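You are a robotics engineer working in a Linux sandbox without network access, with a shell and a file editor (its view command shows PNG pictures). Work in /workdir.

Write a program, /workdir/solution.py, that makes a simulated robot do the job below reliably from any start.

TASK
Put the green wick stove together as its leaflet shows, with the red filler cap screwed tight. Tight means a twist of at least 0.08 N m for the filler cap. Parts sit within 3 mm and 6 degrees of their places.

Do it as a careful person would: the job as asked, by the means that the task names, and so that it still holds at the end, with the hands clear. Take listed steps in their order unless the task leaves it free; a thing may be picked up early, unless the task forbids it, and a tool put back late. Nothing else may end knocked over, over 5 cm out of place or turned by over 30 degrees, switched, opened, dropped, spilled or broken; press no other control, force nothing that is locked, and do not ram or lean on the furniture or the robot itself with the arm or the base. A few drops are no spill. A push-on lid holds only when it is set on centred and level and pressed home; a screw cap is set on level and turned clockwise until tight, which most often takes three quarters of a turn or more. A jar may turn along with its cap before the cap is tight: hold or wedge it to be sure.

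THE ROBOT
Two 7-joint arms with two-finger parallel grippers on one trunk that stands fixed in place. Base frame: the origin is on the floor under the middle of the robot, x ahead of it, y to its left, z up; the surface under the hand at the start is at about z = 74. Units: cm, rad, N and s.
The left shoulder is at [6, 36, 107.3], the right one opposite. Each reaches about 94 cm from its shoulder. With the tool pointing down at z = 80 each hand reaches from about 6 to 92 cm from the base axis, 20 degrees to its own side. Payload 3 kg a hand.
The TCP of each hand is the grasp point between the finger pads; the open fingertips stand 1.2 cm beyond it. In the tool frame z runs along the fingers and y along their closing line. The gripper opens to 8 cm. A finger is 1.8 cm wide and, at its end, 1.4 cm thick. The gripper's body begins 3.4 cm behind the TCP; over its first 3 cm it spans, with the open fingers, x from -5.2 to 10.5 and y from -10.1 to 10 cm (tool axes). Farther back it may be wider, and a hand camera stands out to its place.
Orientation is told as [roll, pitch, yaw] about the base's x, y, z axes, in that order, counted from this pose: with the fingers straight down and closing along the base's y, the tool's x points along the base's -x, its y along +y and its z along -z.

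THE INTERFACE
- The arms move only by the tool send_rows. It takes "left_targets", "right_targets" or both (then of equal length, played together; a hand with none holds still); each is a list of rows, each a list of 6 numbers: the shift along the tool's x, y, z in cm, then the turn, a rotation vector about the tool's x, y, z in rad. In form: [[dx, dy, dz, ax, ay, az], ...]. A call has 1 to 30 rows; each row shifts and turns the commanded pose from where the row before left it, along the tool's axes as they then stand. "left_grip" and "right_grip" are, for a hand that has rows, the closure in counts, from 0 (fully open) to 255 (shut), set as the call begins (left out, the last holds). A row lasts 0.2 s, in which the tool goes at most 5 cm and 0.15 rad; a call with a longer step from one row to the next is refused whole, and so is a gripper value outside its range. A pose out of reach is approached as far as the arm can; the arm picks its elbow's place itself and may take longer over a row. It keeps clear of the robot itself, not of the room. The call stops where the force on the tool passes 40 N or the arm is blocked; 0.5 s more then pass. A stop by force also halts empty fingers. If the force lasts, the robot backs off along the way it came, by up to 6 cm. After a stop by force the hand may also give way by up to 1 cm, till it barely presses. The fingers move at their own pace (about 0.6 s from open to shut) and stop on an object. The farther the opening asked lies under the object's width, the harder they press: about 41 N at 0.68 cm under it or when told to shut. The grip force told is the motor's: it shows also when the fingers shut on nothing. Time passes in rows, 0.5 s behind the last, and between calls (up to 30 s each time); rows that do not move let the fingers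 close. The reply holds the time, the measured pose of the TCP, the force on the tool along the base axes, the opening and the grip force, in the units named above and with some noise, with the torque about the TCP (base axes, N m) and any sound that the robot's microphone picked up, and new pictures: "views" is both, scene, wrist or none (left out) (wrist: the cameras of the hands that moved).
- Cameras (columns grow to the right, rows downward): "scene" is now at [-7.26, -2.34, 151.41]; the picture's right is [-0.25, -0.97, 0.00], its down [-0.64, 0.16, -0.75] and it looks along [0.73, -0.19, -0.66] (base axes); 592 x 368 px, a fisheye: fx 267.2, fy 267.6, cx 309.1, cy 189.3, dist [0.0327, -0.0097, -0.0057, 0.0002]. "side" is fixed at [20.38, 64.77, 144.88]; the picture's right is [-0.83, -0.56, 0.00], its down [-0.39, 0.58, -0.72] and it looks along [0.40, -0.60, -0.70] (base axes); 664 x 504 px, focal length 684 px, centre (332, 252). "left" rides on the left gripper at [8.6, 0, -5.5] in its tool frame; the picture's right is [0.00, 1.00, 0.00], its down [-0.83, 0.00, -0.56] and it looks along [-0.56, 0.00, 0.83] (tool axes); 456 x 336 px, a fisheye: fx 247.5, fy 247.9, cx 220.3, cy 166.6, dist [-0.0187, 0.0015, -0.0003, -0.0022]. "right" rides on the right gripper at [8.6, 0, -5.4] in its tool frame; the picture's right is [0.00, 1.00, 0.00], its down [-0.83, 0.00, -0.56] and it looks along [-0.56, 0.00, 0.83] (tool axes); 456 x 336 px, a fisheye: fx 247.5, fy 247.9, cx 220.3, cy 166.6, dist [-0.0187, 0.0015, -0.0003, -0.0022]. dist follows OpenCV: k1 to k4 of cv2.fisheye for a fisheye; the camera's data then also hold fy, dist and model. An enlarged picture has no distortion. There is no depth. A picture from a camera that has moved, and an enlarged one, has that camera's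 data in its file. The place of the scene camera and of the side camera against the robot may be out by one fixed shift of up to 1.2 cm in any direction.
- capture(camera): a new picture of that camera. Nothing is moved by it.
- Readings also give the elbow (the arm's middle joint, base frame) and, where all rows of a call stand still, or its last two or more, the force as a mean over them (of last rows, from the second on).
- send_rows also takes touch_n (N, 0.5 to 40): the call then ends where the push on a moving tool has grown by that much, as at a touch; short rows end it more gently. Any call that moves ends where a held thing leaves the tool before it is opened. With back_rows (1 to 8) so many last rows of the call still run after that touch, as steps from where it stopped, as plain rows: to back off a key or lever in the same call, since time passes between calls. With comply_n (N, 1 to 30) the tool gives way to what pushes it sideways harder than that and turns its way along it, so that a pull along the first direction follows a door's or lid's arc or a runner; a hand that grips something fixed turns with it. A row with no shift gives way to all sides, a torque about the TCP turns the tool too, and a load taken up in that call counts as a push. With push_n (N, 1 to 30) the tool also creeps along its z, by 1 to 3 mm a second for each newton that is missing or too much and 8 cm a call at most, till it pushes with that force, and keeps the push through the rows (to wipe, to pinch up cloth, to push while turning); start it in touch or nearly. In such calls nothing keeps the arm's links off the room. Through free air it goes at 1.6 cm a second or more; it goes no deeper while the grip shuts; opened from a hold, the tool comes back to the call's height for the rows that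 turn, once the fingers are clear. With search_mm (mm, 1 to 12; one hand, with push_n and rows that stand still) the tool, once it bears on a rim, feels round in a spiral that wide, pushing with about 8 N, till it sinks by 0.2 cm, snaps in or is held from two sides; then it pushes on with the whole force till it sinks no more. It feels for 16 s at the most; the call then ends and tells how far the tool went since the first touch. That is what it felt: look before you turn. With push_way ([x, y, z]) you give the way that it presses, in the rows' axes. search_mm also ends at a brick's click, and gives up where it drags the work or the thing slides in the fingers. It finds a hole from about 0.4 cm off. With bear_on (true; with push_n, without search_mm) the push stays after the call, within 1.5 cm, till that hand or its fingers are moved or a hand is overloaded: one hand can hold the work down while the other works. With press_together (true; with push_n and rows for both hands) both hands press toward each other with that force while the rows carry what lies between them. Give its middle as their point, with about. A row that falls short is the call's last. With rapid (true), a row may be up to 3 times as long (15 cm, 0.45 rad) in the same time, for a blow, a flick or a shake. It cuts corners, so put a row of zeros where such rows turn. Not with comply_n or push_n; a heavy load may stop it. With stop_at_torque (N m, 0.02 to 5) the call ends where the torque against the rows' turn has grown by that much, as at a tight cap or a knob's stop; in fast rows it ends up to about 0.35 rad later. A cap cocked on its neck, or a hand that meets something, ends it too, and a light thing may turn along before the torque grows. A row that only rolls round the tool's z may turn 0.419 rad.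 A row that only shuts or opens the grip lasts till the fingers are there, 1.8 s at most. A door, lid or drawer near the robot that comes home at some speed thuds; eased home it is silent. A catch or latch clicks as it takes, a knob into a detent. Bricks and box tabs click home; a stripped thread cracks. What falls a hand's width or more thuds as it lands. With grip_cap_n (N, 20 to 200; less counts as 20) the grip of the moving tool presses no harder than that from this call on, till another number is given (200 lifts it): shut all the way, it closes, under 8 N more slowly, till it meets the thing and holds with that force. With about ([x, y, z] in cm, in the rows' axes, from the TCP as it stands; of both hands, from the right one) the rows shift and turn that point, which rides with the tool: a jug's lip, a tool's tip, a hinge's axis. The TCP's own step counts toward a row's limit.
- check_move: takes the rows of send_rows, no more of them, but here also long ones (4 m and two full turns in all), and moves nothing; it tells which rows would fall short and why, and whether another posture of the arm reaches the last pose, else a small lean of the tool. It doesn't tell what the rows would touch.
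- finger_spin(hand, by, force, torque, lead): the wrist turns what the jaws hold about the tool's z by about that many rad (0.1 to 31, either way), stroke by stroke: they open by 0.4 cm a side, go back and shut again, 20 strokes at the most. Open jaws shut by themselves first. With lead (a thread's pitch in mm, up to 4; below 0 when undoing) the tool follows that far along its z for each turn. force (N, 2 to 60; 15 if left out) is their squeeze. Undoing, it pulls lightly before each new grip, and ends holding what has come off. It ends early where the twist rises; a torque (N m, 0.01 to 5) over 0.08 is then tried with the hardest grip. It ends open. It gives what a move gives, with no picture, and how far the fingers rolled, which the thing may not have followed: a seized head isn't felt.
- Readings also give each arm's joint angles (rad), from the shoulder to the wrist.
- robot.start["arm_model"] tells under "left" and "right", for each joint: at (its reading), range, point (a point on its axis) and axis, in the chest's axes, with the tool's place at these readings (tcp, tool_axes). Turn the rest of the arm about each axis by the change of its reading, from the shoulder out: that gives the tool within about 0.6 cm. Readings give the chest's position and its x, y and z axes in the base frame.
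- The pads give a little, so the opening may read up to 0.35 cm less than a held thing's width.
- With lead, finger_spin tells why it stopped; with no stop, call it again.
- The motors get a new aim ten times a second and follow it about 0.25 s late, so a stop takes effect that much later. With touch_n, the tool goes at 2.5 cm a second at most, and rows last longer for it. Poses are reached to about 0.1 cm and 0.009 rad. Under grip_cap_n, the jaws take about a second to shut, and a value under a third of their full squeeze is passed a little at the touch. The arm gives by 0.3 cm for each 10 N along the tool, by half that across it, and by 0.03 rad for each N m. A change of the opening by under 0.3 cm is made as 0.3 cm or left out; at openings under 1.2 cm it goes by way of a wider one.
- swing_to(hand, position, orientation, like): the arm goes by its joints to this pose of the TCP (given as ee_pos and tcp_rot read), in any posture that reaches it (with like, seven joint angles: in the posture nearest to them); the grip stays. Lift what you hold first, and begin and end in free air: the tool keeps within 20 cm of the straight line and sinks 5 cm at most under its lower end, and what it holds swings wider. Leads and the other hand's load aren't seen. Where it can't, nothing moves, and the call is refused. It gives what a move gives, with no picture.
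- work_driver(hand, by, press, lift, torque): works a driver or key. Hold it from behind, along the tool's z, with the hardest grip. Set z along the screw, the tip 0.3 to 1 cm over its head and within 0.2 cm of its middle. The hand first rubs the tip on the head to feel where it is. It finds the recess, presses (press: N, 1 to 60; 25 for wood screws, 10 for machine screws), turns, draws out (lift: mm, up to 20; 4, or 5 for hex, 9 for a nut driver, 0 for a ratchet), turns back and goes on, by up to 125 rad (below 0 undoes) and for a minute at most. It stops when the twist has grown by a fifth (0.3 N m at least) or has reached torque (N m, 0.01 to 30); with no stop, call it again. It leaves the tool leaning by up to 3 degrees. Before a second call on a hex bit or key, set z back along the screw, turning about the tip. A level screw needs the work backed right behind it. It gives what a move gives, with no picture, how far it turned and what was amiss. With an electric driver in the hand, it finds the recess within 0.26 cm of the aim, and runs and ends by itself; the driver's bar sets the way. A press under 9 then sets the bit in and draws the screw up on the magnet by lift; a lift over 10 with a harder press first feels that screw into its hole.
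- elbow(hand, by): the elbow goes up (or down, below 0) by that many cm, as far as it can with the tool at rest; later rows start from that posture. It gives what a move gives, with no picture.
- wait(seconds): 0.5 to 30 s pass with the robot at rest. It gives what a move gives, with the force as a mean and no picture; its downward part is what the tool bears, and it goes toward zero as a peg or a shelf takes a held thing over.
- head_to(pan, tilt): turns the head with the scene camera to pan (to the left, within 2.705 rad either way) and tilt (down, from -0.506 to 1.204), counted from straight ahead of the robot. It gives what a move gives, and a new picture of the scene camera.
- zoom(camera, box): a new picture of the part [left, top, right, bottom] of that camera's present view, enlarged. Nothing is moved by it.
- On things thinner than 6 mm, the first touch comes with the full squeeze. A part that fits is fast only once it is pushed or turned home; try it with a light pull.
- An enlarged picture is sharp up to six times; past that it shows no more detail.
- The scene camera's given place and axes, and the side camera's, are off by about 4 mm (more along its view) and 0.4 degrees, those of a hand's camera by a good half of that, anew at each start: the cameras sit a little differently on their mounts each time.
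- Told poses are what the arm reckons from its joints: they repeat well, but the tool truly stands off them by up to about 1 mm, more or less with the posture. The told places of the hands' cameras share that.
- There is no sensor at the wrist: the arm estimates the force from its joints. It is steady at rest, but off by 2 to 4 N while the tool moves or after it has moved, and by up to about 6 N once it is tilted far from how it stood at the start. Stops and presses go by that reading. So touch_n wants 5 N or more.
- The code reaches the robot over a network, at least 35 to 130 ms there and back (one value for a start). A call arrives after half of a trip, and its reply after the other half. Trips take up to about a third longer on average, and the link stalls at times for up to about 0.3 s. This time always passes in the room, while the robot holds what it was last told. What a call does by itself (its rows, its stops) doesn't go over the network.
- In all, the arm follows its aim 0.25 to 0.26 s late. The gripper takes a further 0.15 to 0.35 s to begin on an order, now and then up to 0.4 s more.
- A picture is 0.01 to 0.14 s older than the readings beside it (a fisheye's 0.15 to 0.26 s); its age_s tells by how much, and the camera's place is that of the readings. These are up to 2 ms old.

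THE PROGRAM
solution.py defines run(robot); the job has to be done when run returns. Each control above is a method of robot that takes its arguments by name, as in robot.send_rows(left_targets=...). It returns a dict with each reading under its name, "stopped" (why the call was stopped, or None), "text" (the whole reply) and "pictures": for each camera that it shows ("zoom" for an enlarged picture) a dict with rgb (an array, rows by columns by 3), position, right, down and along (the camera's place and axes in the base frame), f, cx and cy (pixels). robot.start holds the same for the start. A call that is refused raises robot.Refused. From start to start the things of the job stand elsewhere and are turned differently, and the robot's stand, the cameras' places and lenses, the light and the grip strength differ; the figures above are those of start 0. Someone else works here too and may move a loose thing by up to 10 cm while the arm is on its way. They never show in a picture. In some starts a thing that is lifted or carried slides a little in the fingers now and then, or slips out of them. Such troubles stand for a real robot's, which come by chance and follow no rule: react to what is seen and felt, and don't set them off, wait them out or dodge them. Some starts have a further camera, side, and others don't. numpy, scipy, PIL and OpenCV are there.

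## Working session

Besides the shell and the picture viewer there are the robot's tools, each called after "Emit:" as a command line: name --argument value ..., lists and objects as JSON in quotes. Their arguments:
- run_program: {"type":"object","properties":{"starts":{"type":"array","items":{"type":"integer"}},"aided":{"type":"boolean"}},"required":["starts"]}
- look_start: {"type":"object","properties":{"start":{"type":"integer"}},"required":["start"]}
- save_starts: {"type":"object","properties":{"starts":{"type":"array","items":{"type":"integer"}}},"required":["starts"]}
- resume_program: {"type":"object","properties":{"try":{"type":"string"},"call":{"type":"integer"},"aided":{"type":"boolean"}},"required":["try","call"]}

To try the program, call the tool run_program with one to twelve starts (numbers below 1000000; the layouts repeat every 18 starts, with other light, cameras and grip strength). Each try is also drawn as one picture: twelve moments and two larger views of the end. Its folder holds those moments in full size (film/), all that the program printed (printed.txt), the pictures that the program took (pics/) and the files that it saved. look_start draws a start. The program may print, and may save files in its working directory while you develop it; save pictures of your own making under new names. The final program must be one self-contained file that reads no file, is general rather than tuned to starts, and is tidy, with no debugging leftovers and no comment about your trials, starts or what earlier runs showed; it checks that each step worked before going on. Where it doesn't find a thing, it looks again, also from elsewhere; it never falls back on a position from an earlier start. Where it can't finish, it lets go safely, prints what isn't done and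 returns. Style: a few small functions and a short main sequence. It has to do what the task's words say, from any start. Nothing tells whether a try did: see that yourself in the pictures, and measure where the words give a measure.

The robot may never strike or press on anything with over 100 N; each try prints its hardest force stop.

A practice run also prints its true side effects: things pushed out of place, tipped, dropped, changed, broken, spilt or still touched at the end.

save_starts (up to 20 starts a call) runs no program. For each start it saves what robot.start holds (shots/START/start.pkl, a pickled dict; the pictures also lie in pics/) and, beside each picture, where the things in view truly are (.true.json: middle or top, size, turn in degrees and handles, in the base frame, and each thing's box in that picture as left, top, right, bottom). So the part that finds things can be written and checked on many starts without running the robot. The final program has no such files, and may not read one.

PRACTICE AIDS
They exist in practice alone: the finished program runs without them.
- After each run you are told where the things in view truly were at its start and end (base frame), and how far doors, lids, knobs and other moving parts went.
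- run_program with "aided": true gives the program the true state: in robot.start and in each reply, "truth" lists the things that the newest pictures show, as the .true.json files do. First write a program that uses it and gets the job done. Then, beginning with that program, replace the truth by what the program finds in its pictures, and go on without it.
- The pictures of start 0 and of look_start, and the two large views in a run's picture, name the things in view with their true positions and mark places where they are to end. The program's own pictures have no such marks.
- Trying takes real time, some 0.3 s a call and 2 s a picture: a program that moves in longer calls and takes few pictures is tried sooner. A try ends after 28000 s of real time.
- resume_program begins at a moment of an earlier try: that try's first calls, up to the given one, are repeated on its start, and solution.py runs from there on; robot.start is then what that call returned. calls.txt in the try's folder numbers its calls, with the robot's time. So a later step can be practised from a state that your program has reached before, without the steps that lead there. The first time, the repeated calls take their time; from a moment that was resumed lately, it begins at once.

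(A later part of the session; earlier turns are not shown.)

Emit:
run_program --starts '[0,3,4,5,6,10,11,12,13,14,15,16]' --aided true

```text
start 0: the program ran to its end; ended at 1256 s after 846 calls; force stops 0; side effects: none; picture: runs/038_start0/film.png
truly, at the start (base frame, cm): stove base middle [57.4, -4.5, 79.3], turned -91.0 degrees; burner ring middle [53.3, 12.1, 76.1], turned -91.0 degrees; inner chimney middle [53.4, -47.0, 79.1], turned 24.0 degrees; outer chimney middle [46.0, -22.4, 79.5], turned 165.0 degrees; heat shield middle [68.8, -34.1, 80.1], turned -82.0 degrees; stove leg middle [48.8, -30.3, 82.5], turned -91.0 degrees; stove leg middle [48.7, -36.1, 82.5], turned -91.0 degrees; stove leg middle [48.5, -41.9, 82.5], turned -91.0 degrees; pan support middle [62.0, 32.6, 76.1], turned 94.0 degrees; filler cap middle [48.2, 23.7, 75.7], turned 125.0 degrees; stove parts board middle [57.4, -4.5, 75.8], turned -91.0 degrees; stove leaflet middle [92.4, 6.3, 87.3], turned -102.0 degrees; sieve disc middle [69.5, -58.5, 75.0], turned -90.0 degrees
truly, at the end (base frame, cm): stove base middle [57.4, -4.5, 79.3], turned -92.0 degrees; burner ring middle [57.4, -4.5, 83.3], turned -83.0 degrees; inner chimney middle [57.4, -4.4, 86.7], turned -174.0 degrees; outer chimney middle [57.4, -4.5, 87.1], turned 176.0 degrees; heat shield middle [57.5, -4.5, 87.7], turned -61.0 degrees; stove leg middle [65.4, -4.7, 87.5], turned 139.0 degrees; stove leg middle [53.5, 2.5, 87.5], turned 171.0 degrees; stove leg middle [53.2, -11.3, 87.5], turned -77.0 degrees; pan support middle [57.0, -3.7, 95.1], turned 28.0 degrees; filler cap middle [50.0, -4.3, 80.8], turned -109.0 degrees
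Trouble: the left hand did not get there: the held thing left the tool (test).
Trouble: the right hand did not get there: the held thing left the tool (test).
Trouble: the right hand did not get there: stopped in row 4 (right hand): the held thing left the tool; the commanded pose is now the measured one.
Trouble: the right hand did not get there: the held thing left the tool (test).
Trouble: the left hand did not get there: stopped in row 5 (left hand): the held thing left the tool; the commanded pose is now the measured one.
The stove is assembled.

start 3: the program ran to its end; ended at 614 s after 351 calls; force stops 0; side effects: none; picture: runs/038_start3/film.png
truly, at the start (base frame, cm): stove base middle [60.8, -0.9, 79.3], turned -92.0 degrees; burner ring middle [56.9, 15.7, 76.1], turned -92.0 degrees; inner chimney middle [49.8, -17.6, 79.1], turned 23.0 degrees; outer chimney middle [57.2, -38.4, 79.5], turned -93.0 degrees; heat shield middle [69.6, -29.5, 80.1], turned 26.0 degrees; stove leg middle [51.8, -26.6, 82.5], turned -92.0 degrees; stove leg middle [51.6, -32.4, 82.5], turned -92.0 degrees; stove leg middle [51.4, -38.2, 82.5], turned -92.0 degrees; pan support middle [59.0, 36.4, 76.1], turned 165.0 degrees; filler cap middle [66.4, 14.9, 75.7], turned -38.0 degrees; stove parts board middle [60.8, -0.9, 75.8], turned -92.0 degrees; stove leaflet middle [91.2, 13.5, 87.3], turned -82.0 degrees
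truly, at the end (base frame, cm): stove base middle [60.8, -0.9, 79.3], turned -92.0 degrees; burner ring middle [63.2, 18.6, 76.1], turned -63.0 degrees; inner chimney middle [49.8, -17.6, 79.1], turned 23.0 degrees; outer chimney middle [57.2, -38.4, 79.5], turned -93.0 degrees; heat shield middle [69.6, -29.5, 80.1], turned 26.0 degrees; stove leg middle [51.8, -26.6, 82.5], turned -92.0 degrees; stove leg middle [51.6, -32.4, 82.5], turned -92.0 degrees; stove leg middle [51.4, -38.2, 82.5], turned -92.0 degrees; pan support middle [59.0, 36.4, 76.1], turned 165.0 degrees; filler cap middle [66.8, 21.4, 76.7], turned 101.0 degrees
Trouble: the left hand did not get there: the held thing left the tool (test).
Trouble: the filler cap is no longer where it was.
Trouble: the filler cap is no longer where it was.
Trouble: the filler cap is no longer where it was.
Trouble: the filler cap is no longer where it was.
Trouble: the filler cap is no longer where it was.
Trouble: the filler cap is no longer where it was.
Trouble: the filler cap is no longer where it was.
Trouble: the filler cap is no longer where it was.
Trouble: the filler cap is no longer where it was.
Trouble: the filler cap is no longer where it was.
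Trouble: the filler cap is no longer where it was.
Trouble: the filler cap is no longer where it was.
Not done: filler cap, burner ring, inner chimney, outer chimney, heat shield, first leg, second leg, third leg, pan support

start 4: the program ran to its end; ended at 1049 s after 674 calls; force stops 0; side effects: ks leg0 was dropped, not set down; ks shield was dropped, not set down; ks leg2 was dropped, not set down; picture: runs/038_start4/film.png
truly, at the start (base frame, cm): stove base middle [41.6, -5.0, 79.3], turned -88.0 degrees; burner ring middle [36.7, 11.4, 76.1], turned -88.0 degrees; inner chimney middle [47.9, -45.7, 79.1], turned 178.0 degrees; outer chimney middle [47.2, -25.2, 79.5], turned 167.0 degrees; heat shield middle [46.9, -35.8, 80.1], turned -88.0 degrees; stove leg middle [34.3, -31.2, 82.5], turned -88.0 degrees; stove leg middle [34.4, -37.0, 82.5], turned -88.0 degrees; stove leg middle [34.6, -42.8, 82.5], turned -88.0 degrees; pan support middle [40.3, 31.3, 76.1], turned -23.0 degrees; filler cap middle [49.6, 16.8, 75.7], turned -97.0 degrees; stove leaflet middle [78.1, 2.4, 87.3], turned -110.0 degrees; stove parts board middle [41.6, -5.0, 75.8], turned -88.0 degrees; sieve disc middle [59.5, -58.5, 75.0], turned -90.0 degrees; pulp bag middle [73.5, -58.5, 77.2], turned -90.0 degrees
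truly, at the end (base frame, cm): stove base middle [41.6, -4.9, 79.3], turned -89.0 degrees; burner ring middle [41.5, -4.9, 83.3], turned -104.0 degrees; inner chimney middle [41.6, -5.0, 86.7], turned -173.0 degrees; outer chimney middle [41.5, -4.8, 87.1], turned -35.0 degrees; heat shield middle [41.6, -5.0, 87.7], turned -47.0 degrees; stove leg middle [49.6, -4.8, 87.5], turned -35.0 degrees; stove leg middle [37.3, 1.9, 87.5], turned -58.0 degrees; stove leg middle [37.6, -12.0, 87.5], turned 76.0 degrees; pan support middle [42.4, -4.9, 95.1], turned -89.0 degrees; filler cap middle [34.2, -5.1, 80.8], turned 24.0 degrees
Trouble: the right hand did not get there: the held thing left the tool (test).
Trouble: the right hand did not get there: the held thing left the tool (test).
Trouble: the first leg is not in the fingers as it should be.
Trouble: the right hand did not get there: the held thing left the tool (test).
The stove is assembled.

start 5: the program ran to its end; ended at 1580 s after 1005 calls; force stops 0; side effects: none; picture: runs/038_start5/film.png
truly, at the start (base frame, cm): stove base middle [77.6, 1.3, 79.3], turned -92.0 degrees; burner ring middle [73.6, 17.9, 76.1], turned -92.0 degrees; inner chimney middle [71.0, -16.2, 79.1], turned -148.0 degrees; outer chimney middle [82.3, -17.4, 79.5], turned -134.0 degrees; heat shield middle [85.0, -31.4, 80.1], turned 134.0 degrees; stove leg middle [68.8, -24.5, 82.5], turned -92.0 degrees; stove leg middle [68.7, -30.3, 82.5], turned -92.0 degrees; stove leg middle [68.5, -36.1, 82.5], turned -92.0 degrees; pan support middle [75.2, 40.1, 76.1], turned -65.0 degrees; filler cap middle [91.2, 17.8, 75.4], turned -31.0 degrees
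truly, at the end (base frame, cm): stove base middle [77.6, 1.3, 79.3], turned -92.0 degrees; burner ring middle [77.6, 1.3, 83.3], turned -92.0 degrees; inner chimney middle [77.5, 1.3, 86.7], turned -60.0 degrees; outer chimney middle [77.6, 1.2, 87.1], turned -70.0 degrees; heat shield middle [77.5, 1.4, 87.7], turned -164.0 degrees; stove leg middle [74.5, 20.8, 75.5], turned 90.0 degrees; stove leg middle [68.7, -30.3, 82.5], turned -92.0 degrees; stove leg middle [68.5, -36.1, 82.5], turned -92.0 degrees; pan support middle [75.2, 40.1, 76.1], turned -65.0 degrees; filler cap middle [70.2, 1.5, 80.8], turned 16.0 degrees
Trouble: the right hand did not get there: the held thing left the tool (test).
Trouble: the left hand did not get there: stopped in row 5 (left hand): the held thing left the tool; the commanded pose is now the measured one.
Trouble: the right hand did not get there: the held thing left the tool (test).
Trouble: the left hand did not get there: stopped in row 4 (left hand): the held thing left the tool; the commanded pose is now the measured one.
Trouble: the left hand did not get there: stopped in row 5 (left hand): the held thing left the tool; the commanded pose is now the measured one.
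Not done: first leg, second leg, third leg, pan support

start 6: the program ran to its end; ended at 1081 s after 713 calls; force stops 0; side effects: ks burner was dropped, not set down; ks outer was dropped, not set down; ks leg2 was dropped, not set down; picture: runs/038_start6/film.png
truly, at the start (base frame, cm): stove base middle [62.6, -1.3, 79.3], turned -91.0 degrees; burner ring middle [52.4, 18.0, 76.1], turned 82.0 degrees; inner chimney middle [65.6, -19.7, 79.1], turned 78.0 degrees; outer chimney middle [81.2, -19.4, 76.9], turned -80.0 degrees; heat shield middle [73.1, -34.1, 80.1], turned -57.0 degrees; stove leg middle [54.4, -27.2, 82.5], turned -91.0 degrees; stove leg middle [54.3, -33.0, 82.5], turned -91.0 degrees; stove leg middle [54.3, -38.8, 82.5], turned -91.0 degrees; pan support middle [58.3, 38.1, 76.1], turned 49.0 degrees; filler cap middle [74.1, 15.5, 75.7], turned 67.0 degrees; stove parts board middle [62.6, -1.3, 75.8], turned -91.0 degrees; stove leaflet middle [97.5, 10.4, 87.3], turned -76.0 degrees
truly, at the end (base frame, cm): stove base middle [62.6, -1.3, 79.3], turned -91.0 degrees; burner ring middle [62.6, -1.2, 83.3], turned 73.0 degrees; inner chimney middle [62.6, -1.2, 86.7], turned 75.0 degrees; outer chimney middle [62.6, -1.1, 87.1], turned 163.0 degrees; heat shield middle [62.6, -1.3, 87.7], turned -17.0 degrees; stove leg middle [70.6, -1.4, 87.5], turned 27.0 degrees; stove leg middle [58.7, 5.7, 87.5], turned 178.0 degrees; stove leg middle [58.5, -8.2, 87.5], turned 44.0 degrees; pan support middle [62.3, -0.5, 95.1], turned 29.0 degrees; filler cap middle [55.2, -1.2, 80.8], turned 142.0 degrees
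Trouble: the left hand did not get there: the held thing left the tool (test).
Trouble: the left hand did not get there: the held thing left the tool (test).
Trouble: the right hand did not get there: the held thing left the tool (test).
The stove is assembled.

start 10: the program ran to its end; ended at 1293 s after 879 calls; force stops 0; side effects: none; picture: runs/038_start10/film.png
truly, at the start (base frame, cm): stove base middle [56.5, -4.5, 79.3], turned -90.0 degrees; burner ring middle [52.0, 12.0, 76.1], turned -90.0 degrees; inner chimney middle [38.2, -22.7, 76.0], turned 85.0 degrees; outer chimney middle [55.8, -54.0, 76.8], turned -178.0 degrees; heat shield middle [65.3, -28.8, 80.1], turned 127.0 degrees; stove leg middle [48.5, -30.5, 82.5], turned -90.0 degrees; stove leg middle [48.5, -36.3, 82.5], turned -90.0 degrees; stove leg middle [48.5, -42.1, 82.5], turned -90.0 degrees; pan support middle [55.7, 32.4, 76.1], turned 14.0 degrees; filler cap middle [69.4, 14.6, 75.5], turned -124.0 degrees; stove parts board middle [56.5, -4.5, 75.8], turned -90.0 degrees; stove leaflet middle [87.4, 12.5, 87.3], turned -101.0 degrees; sieve disc middle [69.5, -58.5, 75.0], turned -90.0 degrees
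truly, at the end (base frame, cm): stove base middle [56.1, -4.4, 79.3], turned -91.0 degrees; burner ring middle [56.1, -4.4, 83.3], turned -61.0 degrees; inner chimney middle [56.0, -4.3, 86.7], turned 169.0 degrees; outer chimney middle [56.1, -4.3, 87.1], turned 18.0 degrees; heat shield middle [56.0, -4.4, 87.7], turned 155.0 degrees; stove leg middle [64.1, -4.4, 87.5], turned 140.0 degrees; stove leg middle [52.1, 2.6, 87.5], turned -179.0 degrees; stove leg middle [52.0, -11.3, 87.5], turned -69.0 degrees; pan support middle [55.7, -3.6, 95.1], turned 29.0 degrees; filler cap middle [48.7, -4.3, 80.8], turned 133.0 degrees
Trouble: the burner ring is no longer where it was.
Trouble: the left hand did not get there: the held thing left the tool (test).
Trouble: the right hand did not get there: the held thing left the tool (test).
Trouble: the left hand did not get there: the held thing left the tool (test).
The stove is assembled.

start 11: the program ran to its end; ended at 1302 s after 880 calls; force stops 0; side effects: none; picture: runs/038_start11/film.png
truly, at the start (base frame, cm): stove base middle [50.8, -0.1, 79.3], turned -88.0 degrees; burner ring middle [45.6, 16.2, 76.1], turned -88.0 degrees; inner chimney middle [47.0, -42.4, 79.1], turned -152.0 degrees; outer chimney middle [54.9, -17.0, 79.5], turned -133.0 degrees; heat shield middle [53.1, -27.6, 80.1], turned -88.0 degrees; stove leg middle [43.8, -26.4, 82.5], turned -88.0 degrees; stove leg middle [44.1, -32.2, 82.5], turned -88.0 degrees; stove leg middle [44.3, -38.0, 82.5], turned -88.0 degrees; pan support middle [52.8, 33.1, 76.1], turned -88.0 degrees; filler cap middle [64.6, -16.6, 75.4], turned -78.0 degrees; stove leaflet middle [81.7, 16.4, 87.3], turned -76.0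 degrees; sieve disc middle [64.5, -53.5, 75.0], turned -90.0 degrees; stove parts board middle [50.8, -0.1, 75.8], turned -88.0 degrees; pulp bag middle [78.5, -53.5, 77.2], turned -90.0 degrees
truly, at the end (base frame, cm): stove base middle [50.7, -0.1, 79.3], turned -87.0 degrees; burner ring middle [50.7, -0.1, 83.3], turned -76.0 degrees; inner chimney middle [50.7, 0.1, 86.7], turned 168.0 degrees; outer chimney middle [50.7, 0.0, 87.1], turned 25.0 degrees; heat shield middle [50.7, -0.1, 87.7], turned 139.0 degrees; stove leg middle [58.8, 0.2, 87.5], turned 146.0 degrees; stove leg middle [46.4, 6.6, 87.5], turned -178.0 degrees; stove leg middle [47.0, -7.2, 87.5], turned -117.0 degrees; pan support middle [51.6, -0.1, 95.1], turned -87.0 degrees; filler cap middle [43.4, -0.5, 80.8], turned 134.0 degrees
Trouble: the right hand did not get there: the held thing left the tool (test).
Trouble: the right hand did not get there: the held thing left the tool (test).
Trouble: the right hand did not get there: the held thing left the tool (test).
Trouble: the third leg is not in the fingers as it should be.
Trouble: the third leg is not in the fingers as it should be.
Trouble: the third leg is not in the fingers as it should be.
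The stove is assembled.

start 12: the program ran to its end; ended at 1271 s after 836 calls; force stops 0; side effects: ks top was dropped, not set down; ks leg2 was dropped, not set down; ks leg0 was dropped, not set down; picture: runs/038_start12/film.png
truly, at the start (base frame, cm): stove base middle [55.7, -4.6, 79.3], turned -92.0 degrees; burner ring middle [51.7, 12.0, 76.1], turned -92.0 degrees; inner chimney middle [43.0, -20.3, 79.1], turned -1.0 degrees; outer chimney middle [65.9, -24.7, 79.5], turned -148.0 degrees; heat shield middle [62.8, -37.0, 80.1], turned 19.0 degrees; stove leg middle [46.9, -30.3, 82.5], turned -92.0 degrees; stove leg middle [46.8, -36.1, 82.5], turned -92.0 degrees; stove leg middle [46.6, -41.9, 82.5], turned -92.0 degrees; pan support middle [50.3, 34.7, 76.1], turned 31.0 degrees; filler cap middle [66.9, 14.3, 75.7], turned 164.0 degrees; stove parts board middle [55.7, -4.6, 75.8], turned -92.0 degrees; stove leaflet middle [86.8, 13.7, 87.3], turned -95.0 degrees
truly, at the end (base frame, cm): stove base middle [55.7, -4.5, 79.3], turned -92.0 degrees; burner ring middle [55.7, -4.5, 83.3], turned -88.0 degrees; inner chimney middle [55.6, -4.5, 86.7], turned -11.0 degrees; outer chimney middle [55.7, -4.4, 87.1], turned 12.0 degrees; heat shield middle [55.7, -4.5, 87.7], turned 46.0 degrees; stove leg middle [63.6, -4.8, 87.5], turned 117.0 degrees; stove leg middle [51.9, 2.5, 87.5], turned -78.0 degrees; stove leg middle [51.4, -11.3, 87.5], turned -75.0 degrees; pan support middle [55.3, -3.8, 95.1], turned 28.0 degrees; filler cap middle [48.3, -4.3, 80.8], turned 152.0 degrees
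Trouble: the filler cap is no longer where it was.
Trouble: the right hand did not get there: the held thing left the tool (test).
Trouble: the right hand did not get there: the held thing left the tool (test).
Trouble: the left hand did not get there: the held thing left the tool (test).
The stove is assembled.

start 13: the program ran to its end; ended at 1301 s after 837 calls; force stops 0; side effects: none; picture: runs/038_start13/film.png
truly, at the start (base frame, cm): stove base middle [54.1, -9.2, 79.3], turned -90.0 degrees; burner ring middle [49.7, 7.4, 76.1], turned -90.0 degrees; inner chimney middle [50.8, -30.2, 79.1], turned -120.0 degrees; outer chimney middle [47.7, -58.5, 76.9], turned -169.0 degrees; heat shield middle [65.2, -43.1, 80.1], turned -58.0 degrees; stove leg middle [45.9, -35.1, 82.5], turned -90.0 degrees; stove leg middle [45.8, -40.9, 82.5], turned -90.0 degrees; stove leg middle [45.8, -46.7, 82.5], turned -90.0 degrees; pan support middle [50.5, 29.4, 76.1], turned -27.0 degrees; filler cap middle [60.9, 9.1, 75.7], turned 32.0 degrees; stove leaflet middle [83.6, 7.1, 87.3], turned -85.0 degrees; stove parts board middle [54.1, -9.2, 75.8], turned -90.0 degrees
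truly, at the end (base frame, cm): stove base middle [54.1, -9.2, 79.3], turned -90.0 degrees; burner ring middle [54.1, -9.2, 83.3], turned -84.0 degrees; inner chimney middle [54.0, -9.3, 86.7], turned -124.0 degrees; outer chimney middle [54.1, -9.1, 87.1], turned -138.0 degrees; heat shield middle [54.0, -9.1, 87.7], turned -3.0 degrees; stove leg middle [62.1, -9.3, 87.5], turned 96.0 degrees; stove leg middle [50.1, -2.2, 87.5], turned -67.0 degrees; stove leg middle [50.0, -16.1, 87.5], turned -51.0 degrees; pan support middle [55.0, -9.2, 95.1], turned -90.0 degrees; filler cap middle [46.7, -9.1, 80.8], turned -134.0 degrees
Trouble: the filler cap is no longer where it was.
Trouble: the left hand did not get there: the held thing left the tool (test).
Trouble: the right hand did not get there: the held thing left the tool (test).
Trouble: the right hand did not get there: the held thing left the tool (test).
The stove is assembled.

start 14: the program ran to its end; ended at 306 s after 179 calls; force stops 0; side effects: none; picture: runs/038_start14/film.png
truly, at the start (base frame, cm): stove base middle [45.7, -4.0, 79.3], turned -90.0 degrees; burner ring middle [41.3, 12.5, 76.1], turned -90.0 degrees; inner chimney middle [41.9, -24.9, 79.1], turned -20.0 degrees; outer chimney middle [57.2, -21.9, 79.5], turned -123.0 degrees; heat shield middle [46.3, -38.4, 80.1], turned 26.0 degrees; stove leg middle [37.5, -30.0, 82.5], turned -90.0 degrees; stove leg middle [37.5, -35.8, 82.5], turned -90.0 degrees; stove leg middle [37.4, -41.6, 82.5], turned -90.0 degrees; pan support middle [50.1, 31.6, 76.1], turned -162.0 degrees; filler cap middle [54.4, 14.8, 75.7], turned 156.0 degrees; stove leaflet middle [79.3, 11.3, 87.3], turned -84.0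 degrees; sieve disc middle [59.5, -58.5, 75.0], turned -90.0 degrees; stove parts board middle [45.7, -4.0, 75.8], turned -90.0 degrees
truly, at the end (base frame, cm): stove base middle [45.6, -3.9, 79.3], turned -91.0 degrees; burner ring middle [42.9, 7.3, 79.8], turned -76.0 degrees; inner chimney middle [41.8, -24.9, 79.1], turned -20.0 degrees; outer chimney middle [57.2, -21.9, 79.5], turned -123.0 degrees; heat shield middle [46.3, -38.4, 80.1], turned 26.0 degrees; stove leg middle [37.5, -29.9, 82.5], turned -90.0 degrees; stove leg middle [37.5, -35.7, 82.5], turned -90.0 degrees; stove leg middle [37.4, -41.5, 82.5], turned -90.0 degrees; pan support middle [50.1, 31.6, 76.1], turned -162.0 degrees; filler cap middle [38.2, -3.8, 80.8], turned 140.0 degrees; stove parts board middle [45.7, -4.0, 75.8], turned -90.0 degrees; stove leaflet middle [79.3, 11.3, 87.3], turned -84.0 degrees
Trouble: the filler cap is no longer where it was.
Trouble: the left hand did not get there: the held thing left the tool (test).
CRASH

start 15: the program ran to its end; ended at 1105 s after 743 calls; force stops 0; side effects: ks outer was dropped, not set down; ks leg2 was dropped, not set down; ks burner was dropped, not set down; picture: runs/038_start15/film.png
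truly, at the start (base frame, cm): stove base middle [54.8, -5.4, 79.3], turned -93.0 degrees; burner ring middle [51.2, 11.3, 76.1], turned -93.0 degrees; inner chimney middle [50.8, -21.7, 79.1], turned 117.0 degrees; outer chimney middle [63.4, -24.1, 79.5], turned -172.0 degrees; heat shield middle [60.5, -38.8, 80.1], turned 145.0 degrees; stove leg middle [45.4, -30.9, 82.5], turned -93.0 degrees; stove leg middle [45.0, -36.7, 82.5], turned -93.0 degrees; stove leg middle [44.7, -42.5, 82.5], turned -93.0 degrees; pan support middle [48.1, 31.8, 76.1], turned 110.0 degrees; filler cap middle [66.6, 14.8, 75.7], turned -76.0 degrees; stove leaflet middle [90.5, 7.0, 87.3], turned -80.0 degrees; stove parts board middle [54.8, -5.4, 75.8], turned -93.0 degrees
truly, at the end (base frame, cm): stove base middle [54.8, -5.4, 79.3], turned -93.0 degrees; burner ring middle [54.8, -5.5, 83.3], turned -76.0 degrees; inner chimney middle [54.7, -5.5, 86.7], turned 166.0 degrees; outer chimney middle [54.8, -5.4, 87.1], turned 153.0 degrees; heat shield middle [54.8, -5.5, 87.7], turned -177.0 degrees; stove leg middle [62.7, -5.9, 87.5], turned 147.0 degrees; stove leg middle [51.1, 1.7, 87.5], turned 172.0 degrees; stove leg middle [50.3, -12.1, 87.5], turned -155.0 degrees; pan support middle [54.4, -4.6, 95.1], turned 27.0 degrees; filler cap middle [47.4, -5.0, 80.8], turned -43.0 degrees
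Trouble: the left hand did not get there: the held thing left the tool (test).
Trouble: the right hand did not get there: the held thing left the tool (test).
Trouble: the right hand did not get there: the held thing left the tool (test).
The stove is assembled.

start 16: the program ran to its end; ended at 1541 s after 1070 calls; force stops 0; side effects: none; picture: runs/038_start16/film.png
truly, at the start (base frame, cm): stove base middle [49.7, 4.1, 79.3], turned -88.0 degrees; burner ring middle [39.5, 22.4, 76.1], turned -169.0 degrees; inner chimney middle [41.9, -38.8, 79.1], turned 117.0 degrees; outer chimney middle [45.8, -14.1, 79.5], turned 77.0 degrees; heat shield middle [52.8, -30.4, 80.1], turned 152.0 degrees; stove leg middle [42.8, -22.2, 82.5], turned -88.0 degrees; stove leg middle [43.0, -28.0, 82.5], turned -88.0 degrees; stove leg middle [43.3, -33.8, 82.5], turned -88.0 degrees; pan support middle [45.4, 40.8, 76.1], turned 168.0 degrees; filler cap middle [57.8, 22.2, 75.7], turned 4.0 degrees; stove leaflet middle [82.2, 21.9, 87.3], turned -106.0 degrees; sieve disc middle [64.5, -48.5, 75.0], turned -90.0 degrees; stove parts board middle [49.7, 4.1, 75.8], turned -88.0 degrees; pulp bag middle [78.5, -48.5, 77.2], turned -90.0 degrees
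truly, at the end (base frame, cm): stove base middle [49.7, 4.1, 79.3], turned -88.0 degrees; burner ring middle [49.7, 4.2, 83.3], turned 177.0 degrees; inner chimney middle [49.7, 4.2, 86.7], turned -173.0 degrees; outer chimney middle [49.7, 4.2, 87.1], turned 58.0 degrees; heat shield middle [49.7, 4.1, 87.7], turned -176.0 degrees; stove leg middle [57.6, 4.4, 87.5], turned 31.0 degrees; stove leg middle [45.4, 10.9, 87.5], turned 2.0 degrees; stove leg middle [45.9, -3.0, 87.5], turned -66.0 degrees; pan support middle [49.3, 3.3, 95.1], turned 152.0 degrees; filler cap middle [42.3, 3.8, 80.8], turned 54.0 degrees
Trouble: the burner ring is no longer where it was.
Trouble: the right hand did not get there: the held thing left the tool (test).
Trouble: the inner chimney is nowhere to be seen.
Trouble: the right hand did not get there: the held thing left the tool (test).
Trouble: the right hand did not get there: stopped in row 5 (right hand): the held thing left the tool; the commanded pose is now the measured one.
Trouble: the right hand did not get there: the held thing left the tool (test).
Trouble: the second leg is no longer where it was.
The stove is assembled.
```

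```bash
cd /workdir && ls runs | tail -13 && tail -32 runs/038_start14/log.txt | cut -c1-220
```

```text
037_start10
038_start0
038_start10
038_start11
038_start12
038_start13
038_start14
038_start15
038_start16
038_start3
038_start4
038_start5
038_start6
  File "solution.py", line 1627, in run
    try: _run(robot)
         ~~~~^^^^^^^
  File "solution.py", line 1537, in run
    if not persist(bench, 14, advance, name):
           ~~~~~~~^^^^^^^^^^^^^^^^^^^^^^^^^^
  File "solution.py", line 1525, in persist
    if step(bench, attempt, *arguments):
       ~~~~^^^^^^^^^^^^^^^^^^^^^^^^^^^^
  File "solution.py", line 1507, in advance
    if not carry(bench, name, views, goals(bench, name)):
           ~~~~~^^^^^^^^^^^^^^^^^^^^^^^^^^^^^^^^^^^^^^^^
  File "solution.py", line 1441, in carry
    way = plan(bench, name, choices)
  File "solution.py", line 1607, in g
    t = _t.process_time(); r = f(*a, **k)
                               ~^^^^^^^^^
  File "solution.py", line 1217, in plan
    for places, final in choices:
                         ^^^^^^^
  File "solution.py", line 1185, in goals
    yield handy_lies(bench, name), False
          ~~~~~~~~~~^^^^^^^^^^^^^
  File "solution.py", line 1166, in handy_lies
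    spots = np.reshape(free_spots(bench, name, lying), (-1, len(lying), 4, 4))
                       ~~~~~~~~~~^^^^^^^^^^^^^^^^^^^^
  File "solution.py", line 1149, in free_spots
    border = shape.cloud[:, 0].max() + 1.5 if tilt_of(ways[0]) < 0.1 else shape.radius + 1
                                                      ~~~~^^^
IndexError: index 0 is out of bounds for axis 0 with size 0

[179 306s] END ['filler cap'] 37cpu
```

```bash
cd /workdir && sed -n 25,90p runs/038_start3/log.txt | cut -c1-240
```

```text
[63 115s]   #18 confirm filler cap 0.95 [66.41 14.87 75.72] tilt 1.0 err [ 0.01 -0.03  0.02] true tilt 0
[67 120s]   #19 confirm filler cap 0.93 [66.39 14.86 75.73] tilt 1.5 err [-0.01 -0.04  0.03] true tilt 0
[71 125s]   #20 examine filler cap 0.84 [66.46 14.9  80.33] tilt 2.4 err [0.06 0.1  0.13] true tilt 0
[71 125s] examine foot in tool [ 0.15 -0.03  1.81] axis [-0.05  0.   -1.  ] opening 2.73
[74 130s]    test drop filler cap 0.48 [-0.34  8.64 12.06]
[74 130s] TROUBLE the left hand did not get there: the held thing left the tool (test)
[80 140s] recover
[90 152s]   #21 track_base stove base 0.78 [60.8  -0.9  79.31] tilt 0.0 err [-0.    0.    0.01] true tilt 0
[90 152s]   #22 inspect filler cap 0.02 [60.49  7.54 75.76] tilt 3.9 err [ 1.09 -4.96 -0.74] true tilt 162
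[90 152s]   #23 inspect filler cap 0.66 [60.06 12.77 75.38] tilt 20.7 err [ 0.66  0.27 -1.12] true tilt 162
[98 166s]   #24 inspect filler cap 0.62 [59.48 12.55 76.74] tilt 13.2 err [0.08 0.05 0.24] true tilt 162
[98 166s]   #25 inspect filler cap 0.88 [59.45 12.54 76.62] tilt 18.0 err [0.05 0.04 0.12] true tilt 162
[98 166s] is_seated filler cap False [-2.1  13.56  2.05]
[98 166s] plan filler cap NO WAY
[99 166s] plan_push filler cap [57.14 10.65 77.42] lean 23 heading -51 wound 0.4 shift [10.06  8.23  0.  ]
[108 209s] push_clear
[116 218s]   #26 inspect filler cap 0.52 [66.82 21.58 76.59] tilt 164.7 err [ 0.02  0.18 -0.11] true tilt 154
[116 218s]   #27 inspect filler cap 0.69 [66.78 21.44 76.79] tilt 156.4 err [-0.02  0.04  0.09] true tilt 154
[116 218s]   #28 inspect filler cap 0.92 [66.76 21.41 76.76] tilt 24.7 err [-0.04  0.01  0.06] true tilt 154
[124 233s]   #29 inspect filler cap 0.92 [66.78 21.43 76.77] tilt 25.3 err [-0.02  0.03  0.07] true tilt 154
[124 233s]   #30 inspect filler cap 0.92 [66.77 21.43 76.77] tilt 25.1 err [-0.03  0.03  0.07] true tilt 154
[124 233s]   #31 inspect filler cap 0.92 [66.78 21.43 76.77] tilt 25.2 err [-0.02  0.03  0.07] true tilt 154
[124 233s] is_seated filler cap False [ 4.75 22.32  2.14]
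[125 233s] plan filler cap left spot grip [ 0.42 -0.    0.43] 135.0 pick [66.93 21.56 76.85] lean 20 heading -141 wound -1.4 place [71.13 23.72 76.79] lean 49 heading -120 wound -1.1
[131 248s]   #32 confirm filler cap 0.32 [66.9  21.52 76.42] tilt 160.2 err [ 0.1   0.12 -0.28] true tilt 154
[131 248s] TROUBLE the filler cap is no longer where it was
[137 260s] recover
[145 271s]   #33 inspect filler cap 0.82 [66.76 21.42 76.74] tilt 154.3 err [-0.04  0.02  0.04] true tilt 154
[145 271s]   #34 inspect filler cap 0.81 [66.76 21.42 76.74] tilt 154.3 err [-0.04  0.02  0.04] true tilt 154
[145 271s]   #35 inspect filler cap 0.92 [66.76 21.41 76.74] tilt 24.9 err [-0.04  0.01  0.04] true tilt 154
[145 271s] is_seated filler cap False [ 4.73 22.31  2.13]
[146 271s] plan filler cap left spot grip [ 0.42 -0.    0.43] 135.0 pick [66.93 21.54 76.84] lean 20 heading -142 wound -1.5 place [71.13 23.72 76.79] lean 49 heading -120 wound -1.1
[151 280s]   #36 confirm filler cap 0.31 [67.   21.61 76.5 ] tilt 160.0 err [ 0.2   0.21 -0.2 ] true tilt 154
[151 280s] TROUBLE the filler cap is no longer where it was
[157 292s] recover
[165 305s]   #37 inspect filler cap 0.81 [66.76 21.42 76.75] tilt 154.2 err [-0.04  0.02  0.05] true tilt 154
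[165 305s]   #38 inspect filler cap 0.81 [66.76 21.42 76.76] tilt 154.2 err [-0.04  0.02  0.06] true tilt 154
[165 305s]   #39 inspect filler cap 0.92 [66.76 21.41 76.76] tilt 24.9 err [-0.04  0.01  0.06] true tilt 154
[165 305s] is_seated filler cap False [ 4.73 22.31  2.13]
[166 305s] plan filler cap left spot grip [ 0.42 -0.    0.43] 135.0 pick [66.92 21.53 76.84] lean 20 heading -143 wound -1.5 place [71.13 23.72 76.79] lean 49 heading -120 wound -1.1
[171 314s]   #40 confirm filler cap 0.31 [67.   21.61 76.51] tilt 159.9 err [ 0.2   0.21 -0.19] true tilt 154
[171 314s] TROUBLE the filler cap is no longer where it was
[177 326s] recover
[185 337s]   #41 inspect filler cap 0.81 [66.75 21.41 76.75] tilt 154.2 err [-0.05  0.01  0.05] true tilt 154
[185 337s]   #42 inspect filler cap 0.81 [66.75 21.41 76.75] tilt 154.3 err [-0.05  0.01  0.05] true tilt 154
[185 337s]   #43 inspect filler cap 0.92 [66.75 21.41 76.76] tilt 24.9 err [-0.05  0.01  0.06] true tilt 154
[185 337s] is_seated filler cap False [ 4.73 22.3   2.13]
[186 337s] plan filler cap left spot grip [ 0.42 -0.    0.43] 135.0 pick [66.91 21.54 76.84] lean 20 heading -142 wound -1.5 place [71.13 23.72 76.79] lean 49 heading -120 wound -1.1
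[191 346s]   #44 confirm filler cap 0.32 [67.01 21.61 76.48] tilt 159.0 err [ 0.21  0.21 -0.22] true tilt 154
[191 346s] TROUBLE the filler cap is no longer where it was
[197 358s] recover
[205 371s]   #45 inspect filler cap 0.82 [66.76 21.42 76.75] tilt 154.4 err [-0.04  0.02  0.05] true tilt 154
[205 371s]   #46 inspect filler cap 0.82 [66.75 21.42 76.75] tilt 154.5 err [-0.05  0.02  0.05] true tilt 154
[205 371s]   #47 inspect filler cap 0.92 [66.76 21.41 76.75] tilt 24.9 err [-0.04  0.01  0.05] true tilt 154
[205 371s] is_seated filler cap False [ 4.73 22.31  2.13]
[206 371s] plan filler cap left spot grip [0.42 0.   0.43] 135.0 pick [66.93 21.54 76.84] lean 20 heading -142 wound -1.5 place [71.13 23.72 76.79] lean 49 heading -120 wound -1.1
[211 380s]   #48 confirm filler cap 0.30 [67.01 21.62 76.51] tilt 158.6 err [ 0.21  0.22 -0.19] true tilt 154
[211 380s] TROUBLE the filler cap is no longer where it was
[217 392s] recover
[225 403s]   #49 inspect filler cap 0.81 [66.74 21.41 76.77] tilt 154.3 err [-0.06  0.01  0.07] true tilt 154
[225 403s]   #50 inspect filler cap 0.82 [66.75 21.41 76.78] tilt 154.1 err [-0.05  0.01  0.08] true tilt 154
[225 403s]   #51 inspect filler cap 0.92 [66.75 21.4  76.78] tilt 25.1 err [-0.05  0.    0.08] true tilt 154
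[225 403s] is_seated filler cap False [ 4.72 22.3   2.13]
[226 403s] plan filler cap left spot grip [0.42 0.   0.43] 135.0 pick [66.91 21.53 76.84] lean 20 heading -142 wound -1.5 place [71.13 23.72 76.79] lean 49 heading -120 wound -1.1
[231 412s]   #52 confirm filler cap 0.29 [67.   21.63 76.55] tilt 158.8 err [ 0.2   0.23 -0.15] true tilt 154
[231 412s] TROUBLE the filler cap is no longer where it was
```

```bash
cd /workdir && grep -n "test drop" runs/038_start5/log.txt | cut -c1-200; grep -n -E "plan |TROUBLE|push|is_seated|stop|let_go" runs/038_start5/log.txt | tail -75 | cut -c1-260
```

```text
99:[268 461s]    test drop outer chimney 0.47 [  2.45 -10.01  20.97]
207:[573 922s]    test drop first leg 0.11 [ -7.25 -21.61  22.74]
131:[352 595s]    stop send_rows stopped in row 11 (left hand): TOUCH [[-1.4, 0.2, 0.1]]
132:[355 599s] let_go
134:[364 611s] is_seated outer chimney False [-8.17 19.   -0.01]
135:[365 611s] plan outer chimney left final grip [ 0.  -0.   7.2] 12.0 pick [70.21 20.72 82.12] lean 12 heading -52 wound 0.1 place [77.68  1.4  89.69] lean 12 heading -32 wound 0.7
138:[376 629s]    stop send_rows stopped in row 5 (left hand): the held thing left the tool; the commanded pose is now the measured one [[-1.6, -0.6, 0.4]]
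139:[376 629s] TROUBLE the left hand did not get there: stopped in row 5 (left hand): the held thing left the tool; the commanded pose is now the measured one
142:[389 653s] is_seated outer chimney False [-8.04 19.09 -0.01]
143:[390 653s] plan outer chimney left final grip [0.  0.  7.2] 12.0 pick [70.28 20.77 82.11] lean 12 heading -69 wound -0.2 place [77.68  1.4  89.69] lean 12 heading -32 wound 0.7
154:[421 699s]    stop send_rows stopped in row 11 (left hand): TOUCH [[-1.8, -1.5, 1.6]]
157:[426 705s] let_go
160:[436 717s] is_seated outer chimney False [-0.17  0.08  7.85]
161:[437 717s] plan outer chimney left final grip [0.  0.  7.2] 12.0 pick [77.5   1.19 89.94] lean 11 heading -29 wound 0.7 place [77.58  1.18 89.69] lean 12 heading -32 wound 0.7
172:[468 764s]    stop send_rows stopped in row 11 (left hand): TOUCH [[-1.0, -0.7, 2.2]]
175:[473 769s] let_go
178:[484 782s] is_seated outer chimney True [ 0.02 -0.16  7.66]
180:[495 803s] is_seated heat shield False [  8.66 -32.27   0.05]
181:[496 803s] plan heat shield right final grip [-1.26 -4.68 10.8 ] 0.0 pick [ 81.78 -27.77  85.71] lean 0 heading 44 wound -0.1 place [72.85  0.1  93.3 ] lean 0 heading 103 wound 0.5
192:[527 848s]    stop send_rows stopped in row 10 (right hand): TOUCH [[-1.8, -1.6, -2.6]]
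195:[532 854s] let_go
198:[545 878s] is_seated heat shield True [-0.08  0.05  7.64]
200:[556 898s] is_seated first leg False [ -7.8  -25.9    0.02]
201:[557 898s] plan first leg right final grip [ 0.   0.  12.4] 35.0 pick [ 68.89 -24.4   87.3 ] lean 35 heading 58 wound 0.1 place [85.59  0.92 92.29] lean 35 heading 193 wound 2.1
208:[573 922s] TROUBLE the right hand did not get there: the held thing left the tool (test)
223:[614 980s] is_seated first leg False [ -3.95 -18.96   0.61]
224:[614 980s] plan first leg NO WAY
225:[615 980s] plan_push first leg [ 72.9  -25.36  77.02] lean 23 heading 11 wound -0.7 shift [3.92 0.79 0.  ]
226:[623 1018s] push_clear
230:[631 1028s] is_seated first leg False [  0.12 -18.02   0.61]
231:[631 1028s] plan first leg NO WAY
232:[632 1028s] plan_push first leg [ 76.86 -15.51  76.45] lean 0 heading 99 wound 0.7 shift [ 0.62 -3.95 -0.  ]
233:[640 1061s] push_clear
237:[648 1070s] is_seated first leg False [  0.98 -21.42   0.61]
238:[649 1070s] plan first leg right spot grip [ 1.09  0.   13.63] 60.0 pick [ 79.75 -33.69  76.84] lean 29 heading 98 wound 0.9 place [68.43 20.65 76.59] lean 30 heading -0 wound -1.5
245:[669 1107s]    stop send_rows stopped in row 10 (right hand): TOUCH [[-0.3, -0.1, -1.0]]
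246:[672 1112s] let_go
250:[684 1131s] is_seated first leg False [ 3.68 19.66  0.68]
251:[685 1131s] plan first leg left spot grip [ 1.02  0.   13.33] 72.0 pick [68.6  20.82 76.51] lean 18 heading -0 wound 1.0 place [68.72 20.65 76.52] lean 18 heading 0 wound 1.0
254:[696 1149s]    stop send_rows stopped in row 4 (left hand): the held thing left the tool; the commanded pose is now the measured one [[-1.9, -0.3, -0.5]]
255:[696 1149s] TROUBLE the left hand did not get there: stopped in row 4 (left hand): the held thing left the tool; the commanded pose is now the measured one
263:[718 1180s] is_seated first leg False [ 3.66 19.34  0.6 ]
264:[719 1180s] plan first leg left spot grip [ 1.02 -0.   13.33] 72.0 pick [68.59 20.7  76.52] lean 18 heading -1 wound 1.0 place [68.72 20.65 76.52] lean 18 heading 0 wound 1.0
271:[738 1210s]    stop send_rows stopped in row 10 (left hand): TOUCH [[-3.2, -1.4, 0.0]]
272:[741 1215s] let_go
276:[749 1224s] is_seated first leg False [ 3.84 19.89  0.76]
277:[750 1224s] plan first leg left spot grip [ 1.02  0.   13.33] 72.0 pick [68.77 20.83 76.52] lean 19 heading 1 wound 1.0 place [68.72 20.65 76.52] lean 18 heading 0 wound 1.0
284:[770 1254s]    stop send_rows stopped in row 10 (left hand): TOUCH [[-2.1, -2.0, 0.3]]
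285:[773 1258s] let_go
296:[802 1296s] is_seated first leg False [ 3.93 19.16  0.6 ]
297:[803 1296s] plan first leg left spot grip [ 0.8  0.  13. ] 90.0 pick [69.19 20.63 76.44] lean 1 heading -2 wound 1.0 place [69.05 20.65 76.3 ] lean 0 heading -0 wound 1.0
300:[814 1312s]    stop send_rows stopped in row 5 (left hand): the held thing left the tool; the commanded pose is now the measured one [[-0.5, -0.6, 0.6]]
301:[814 1312s] TROUBLE the left hand did not get there: stopped in row 5 (left hand): the held thing left the tool; the commanded pose is now the measured one
306:[828 1335s] is_seated first leg False [ 3.6  19.53  0.8 ]
307:[829 1335s] plan first leg left spot grip [ 1.02  0.   13.33] 72.0 pick [68.52 20.81 76.53] lean 19 heading -1 wound 1.0 place [68.72 20.65 76.52] lean 18 heading 0 wound 1.0
314:[848 1363s]    stop send_rows stopped in row 10 (left hand): TOUCH [[-2.3, -0.8, 0.6]]
315:[851 1367s] let_go
319:[859 1377s] is_seated first leg False [ 3.84 19.96  0.75]
320:[860 1377s] plan first leg left spot grip [ 1.02  0.   13.33] 72.0 pick [68.77 20.93 76.52] lean 19 heading 0 wound 1.0 place [68.72 20.65 76.52] lean 18 heading 0 wound 1.0
327:[878 1404s]    stop send_rows stopped in row 11 (left hand): TOUCH [[-1.7, -2.2, -0.3]]
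328:[881 1408s] let_go
332:[889 1417s] is_seated first leg False [ 3.79 19.96  0.73]
333:[890 1417s] plan first leg left spot grip [ 1.02  0.   13.33] 72.0 pick [68.73 20.94 76.52] lean 19 heading 0 wound 1.0 place [68.72 20.65 76.52] lean 18 heading 0 wound 1.0
340:[909 1446s]    stop send_rows stopped in row 10 (left hand): TOUCH [[-2.8, -0.7, 0.8]]
341:[912 1450s] let_go
345:[919 1458s] is_seated first leg False [ 3.82 19.85  0.74]
346:[920 1458s] plan first leg left spot grip [ 1.02  0.   13.33] 72.0 pick [68.75 20.91 76.52] lean 19 heading 0 wound 1.0 place [68.72 20.65 76.52] lean 18 heading 0 wound 1.0
353:[938 1486s]    stop send_rows stopped in row 10 (left hand): TOUCH [[-3.3, -1.7, 0.4]]
354:[941 1490s] let_go
358:[948 1499s] is_seated first leg False [ 3.77 19.61  0.59]
359:[949 1499s] plan first leg left spot grip [ 0.8  0.  13. ] 90.0 pick [69.04 20.63 76.4 ] lean 0 heading 0 wound 1.0 place [69.05 20.65 76.3 ] lean 0 heading -0 wound 1.0
366:[968 1527s]    stop send_rows stopped in row 11 (left hand): TOUCH [[-2.9, -0.1, 0.4]]
367:[971 1531s] let_go
371:[979 1541s] is_seated first leg False [ 3.68 19.53  0.59]
372:[980 1541s] plan first leg left spot grip [ 1.02  0.   13.33] 72.0 pick [68.61 20.67 76.6 ] lean 18 heading -0 wound 1.0 place [68.72 20.65 76.52] lean 18 heading 0 wound 1.0
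379:[999 1569s]    stop send_rows stopped in row 11 (left hand): TOUCH [[-1.7, -1.6, -0.3]]
380:[1002 1574s] let_go
```

```bash
cd /workdir && cat ov.py | head -20; python ov.py 038_start3 25 31 32 36; cat t36.py
```

```text
import sys,glob,cv2,numpy as np
d=sys.argv[1]; ims=[]
for n in sys.argv[2:]:
    f=glob.glob(f'/workdir/runs/{d}/o/{int(n):03d}_*.jpg')[0]; im=cv2.imread(f)
    for k in range(0,im.shape[1],456):
        t=im[:,k:k+456].copy(); cv2.putText(t,f.split('/')[-1][:-4],(3,14),0,.5,(0,255,255),1); ims.append(t)
c=min(4,len(ims)); ims+=[0*ims[0]]*(-len(ims)%c)
W=np.vstack([np.hstack(ims[k:k+c]) for k in range(0,len(ims),c)])
if len(ims)>4: W=cv2.resize(W,None,fx=.8,fy=.8,interpolation=cv2.INTER_AREA)
cv2.imwrite('/tmp/a.png',W)
from sim import *
for s in (0,3,5,6,9,11,14):
  for tip in (90,180):
    for k in range(2):
        b=mkbench(s); rng=np.random.default_rng([s,k]); n='filler cap'
        p=b.middle(n); b.poses[n]=frame((*p[:2],b.ground(p[None])[0]))@grounded(CAP,spin(rng.uniform(0,6.3))@pitch(np.radians(tip)))
        out=[]
        for i in range(5):
            t=time.time(); w=plan(b,n,goals(b,n))
            if not w: out.append('NO WAY'); break
            arm,grip,goal,final=w; l=lambda p:round(float(np.degrees(tilt_of(p@DOWN))))
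            out.append(f'{arm.side[0]}{l(b.poses[n]@grip)}>{l(goal@grip)} g{place_of(grip)[2]:.1f} t{np.degrees(tilt_of(goal)):.0f} {time.time()-t:.0f}s')
            if final: break
            T=np.degrees(tilt_of(goal)); ax=goal[:3,2]; m=apply(goal,CAP.middle[None])[0]
            b.poses[n]=frame((*m[:2],BOARD_TOP))@grounded(CAP,spin(np.arctan2(ax[1],ax[0]))@pitch(0. if T<50 else np.pi/2 if T<120 else np.pi))
        print(s,tip,out,flush=True)
```

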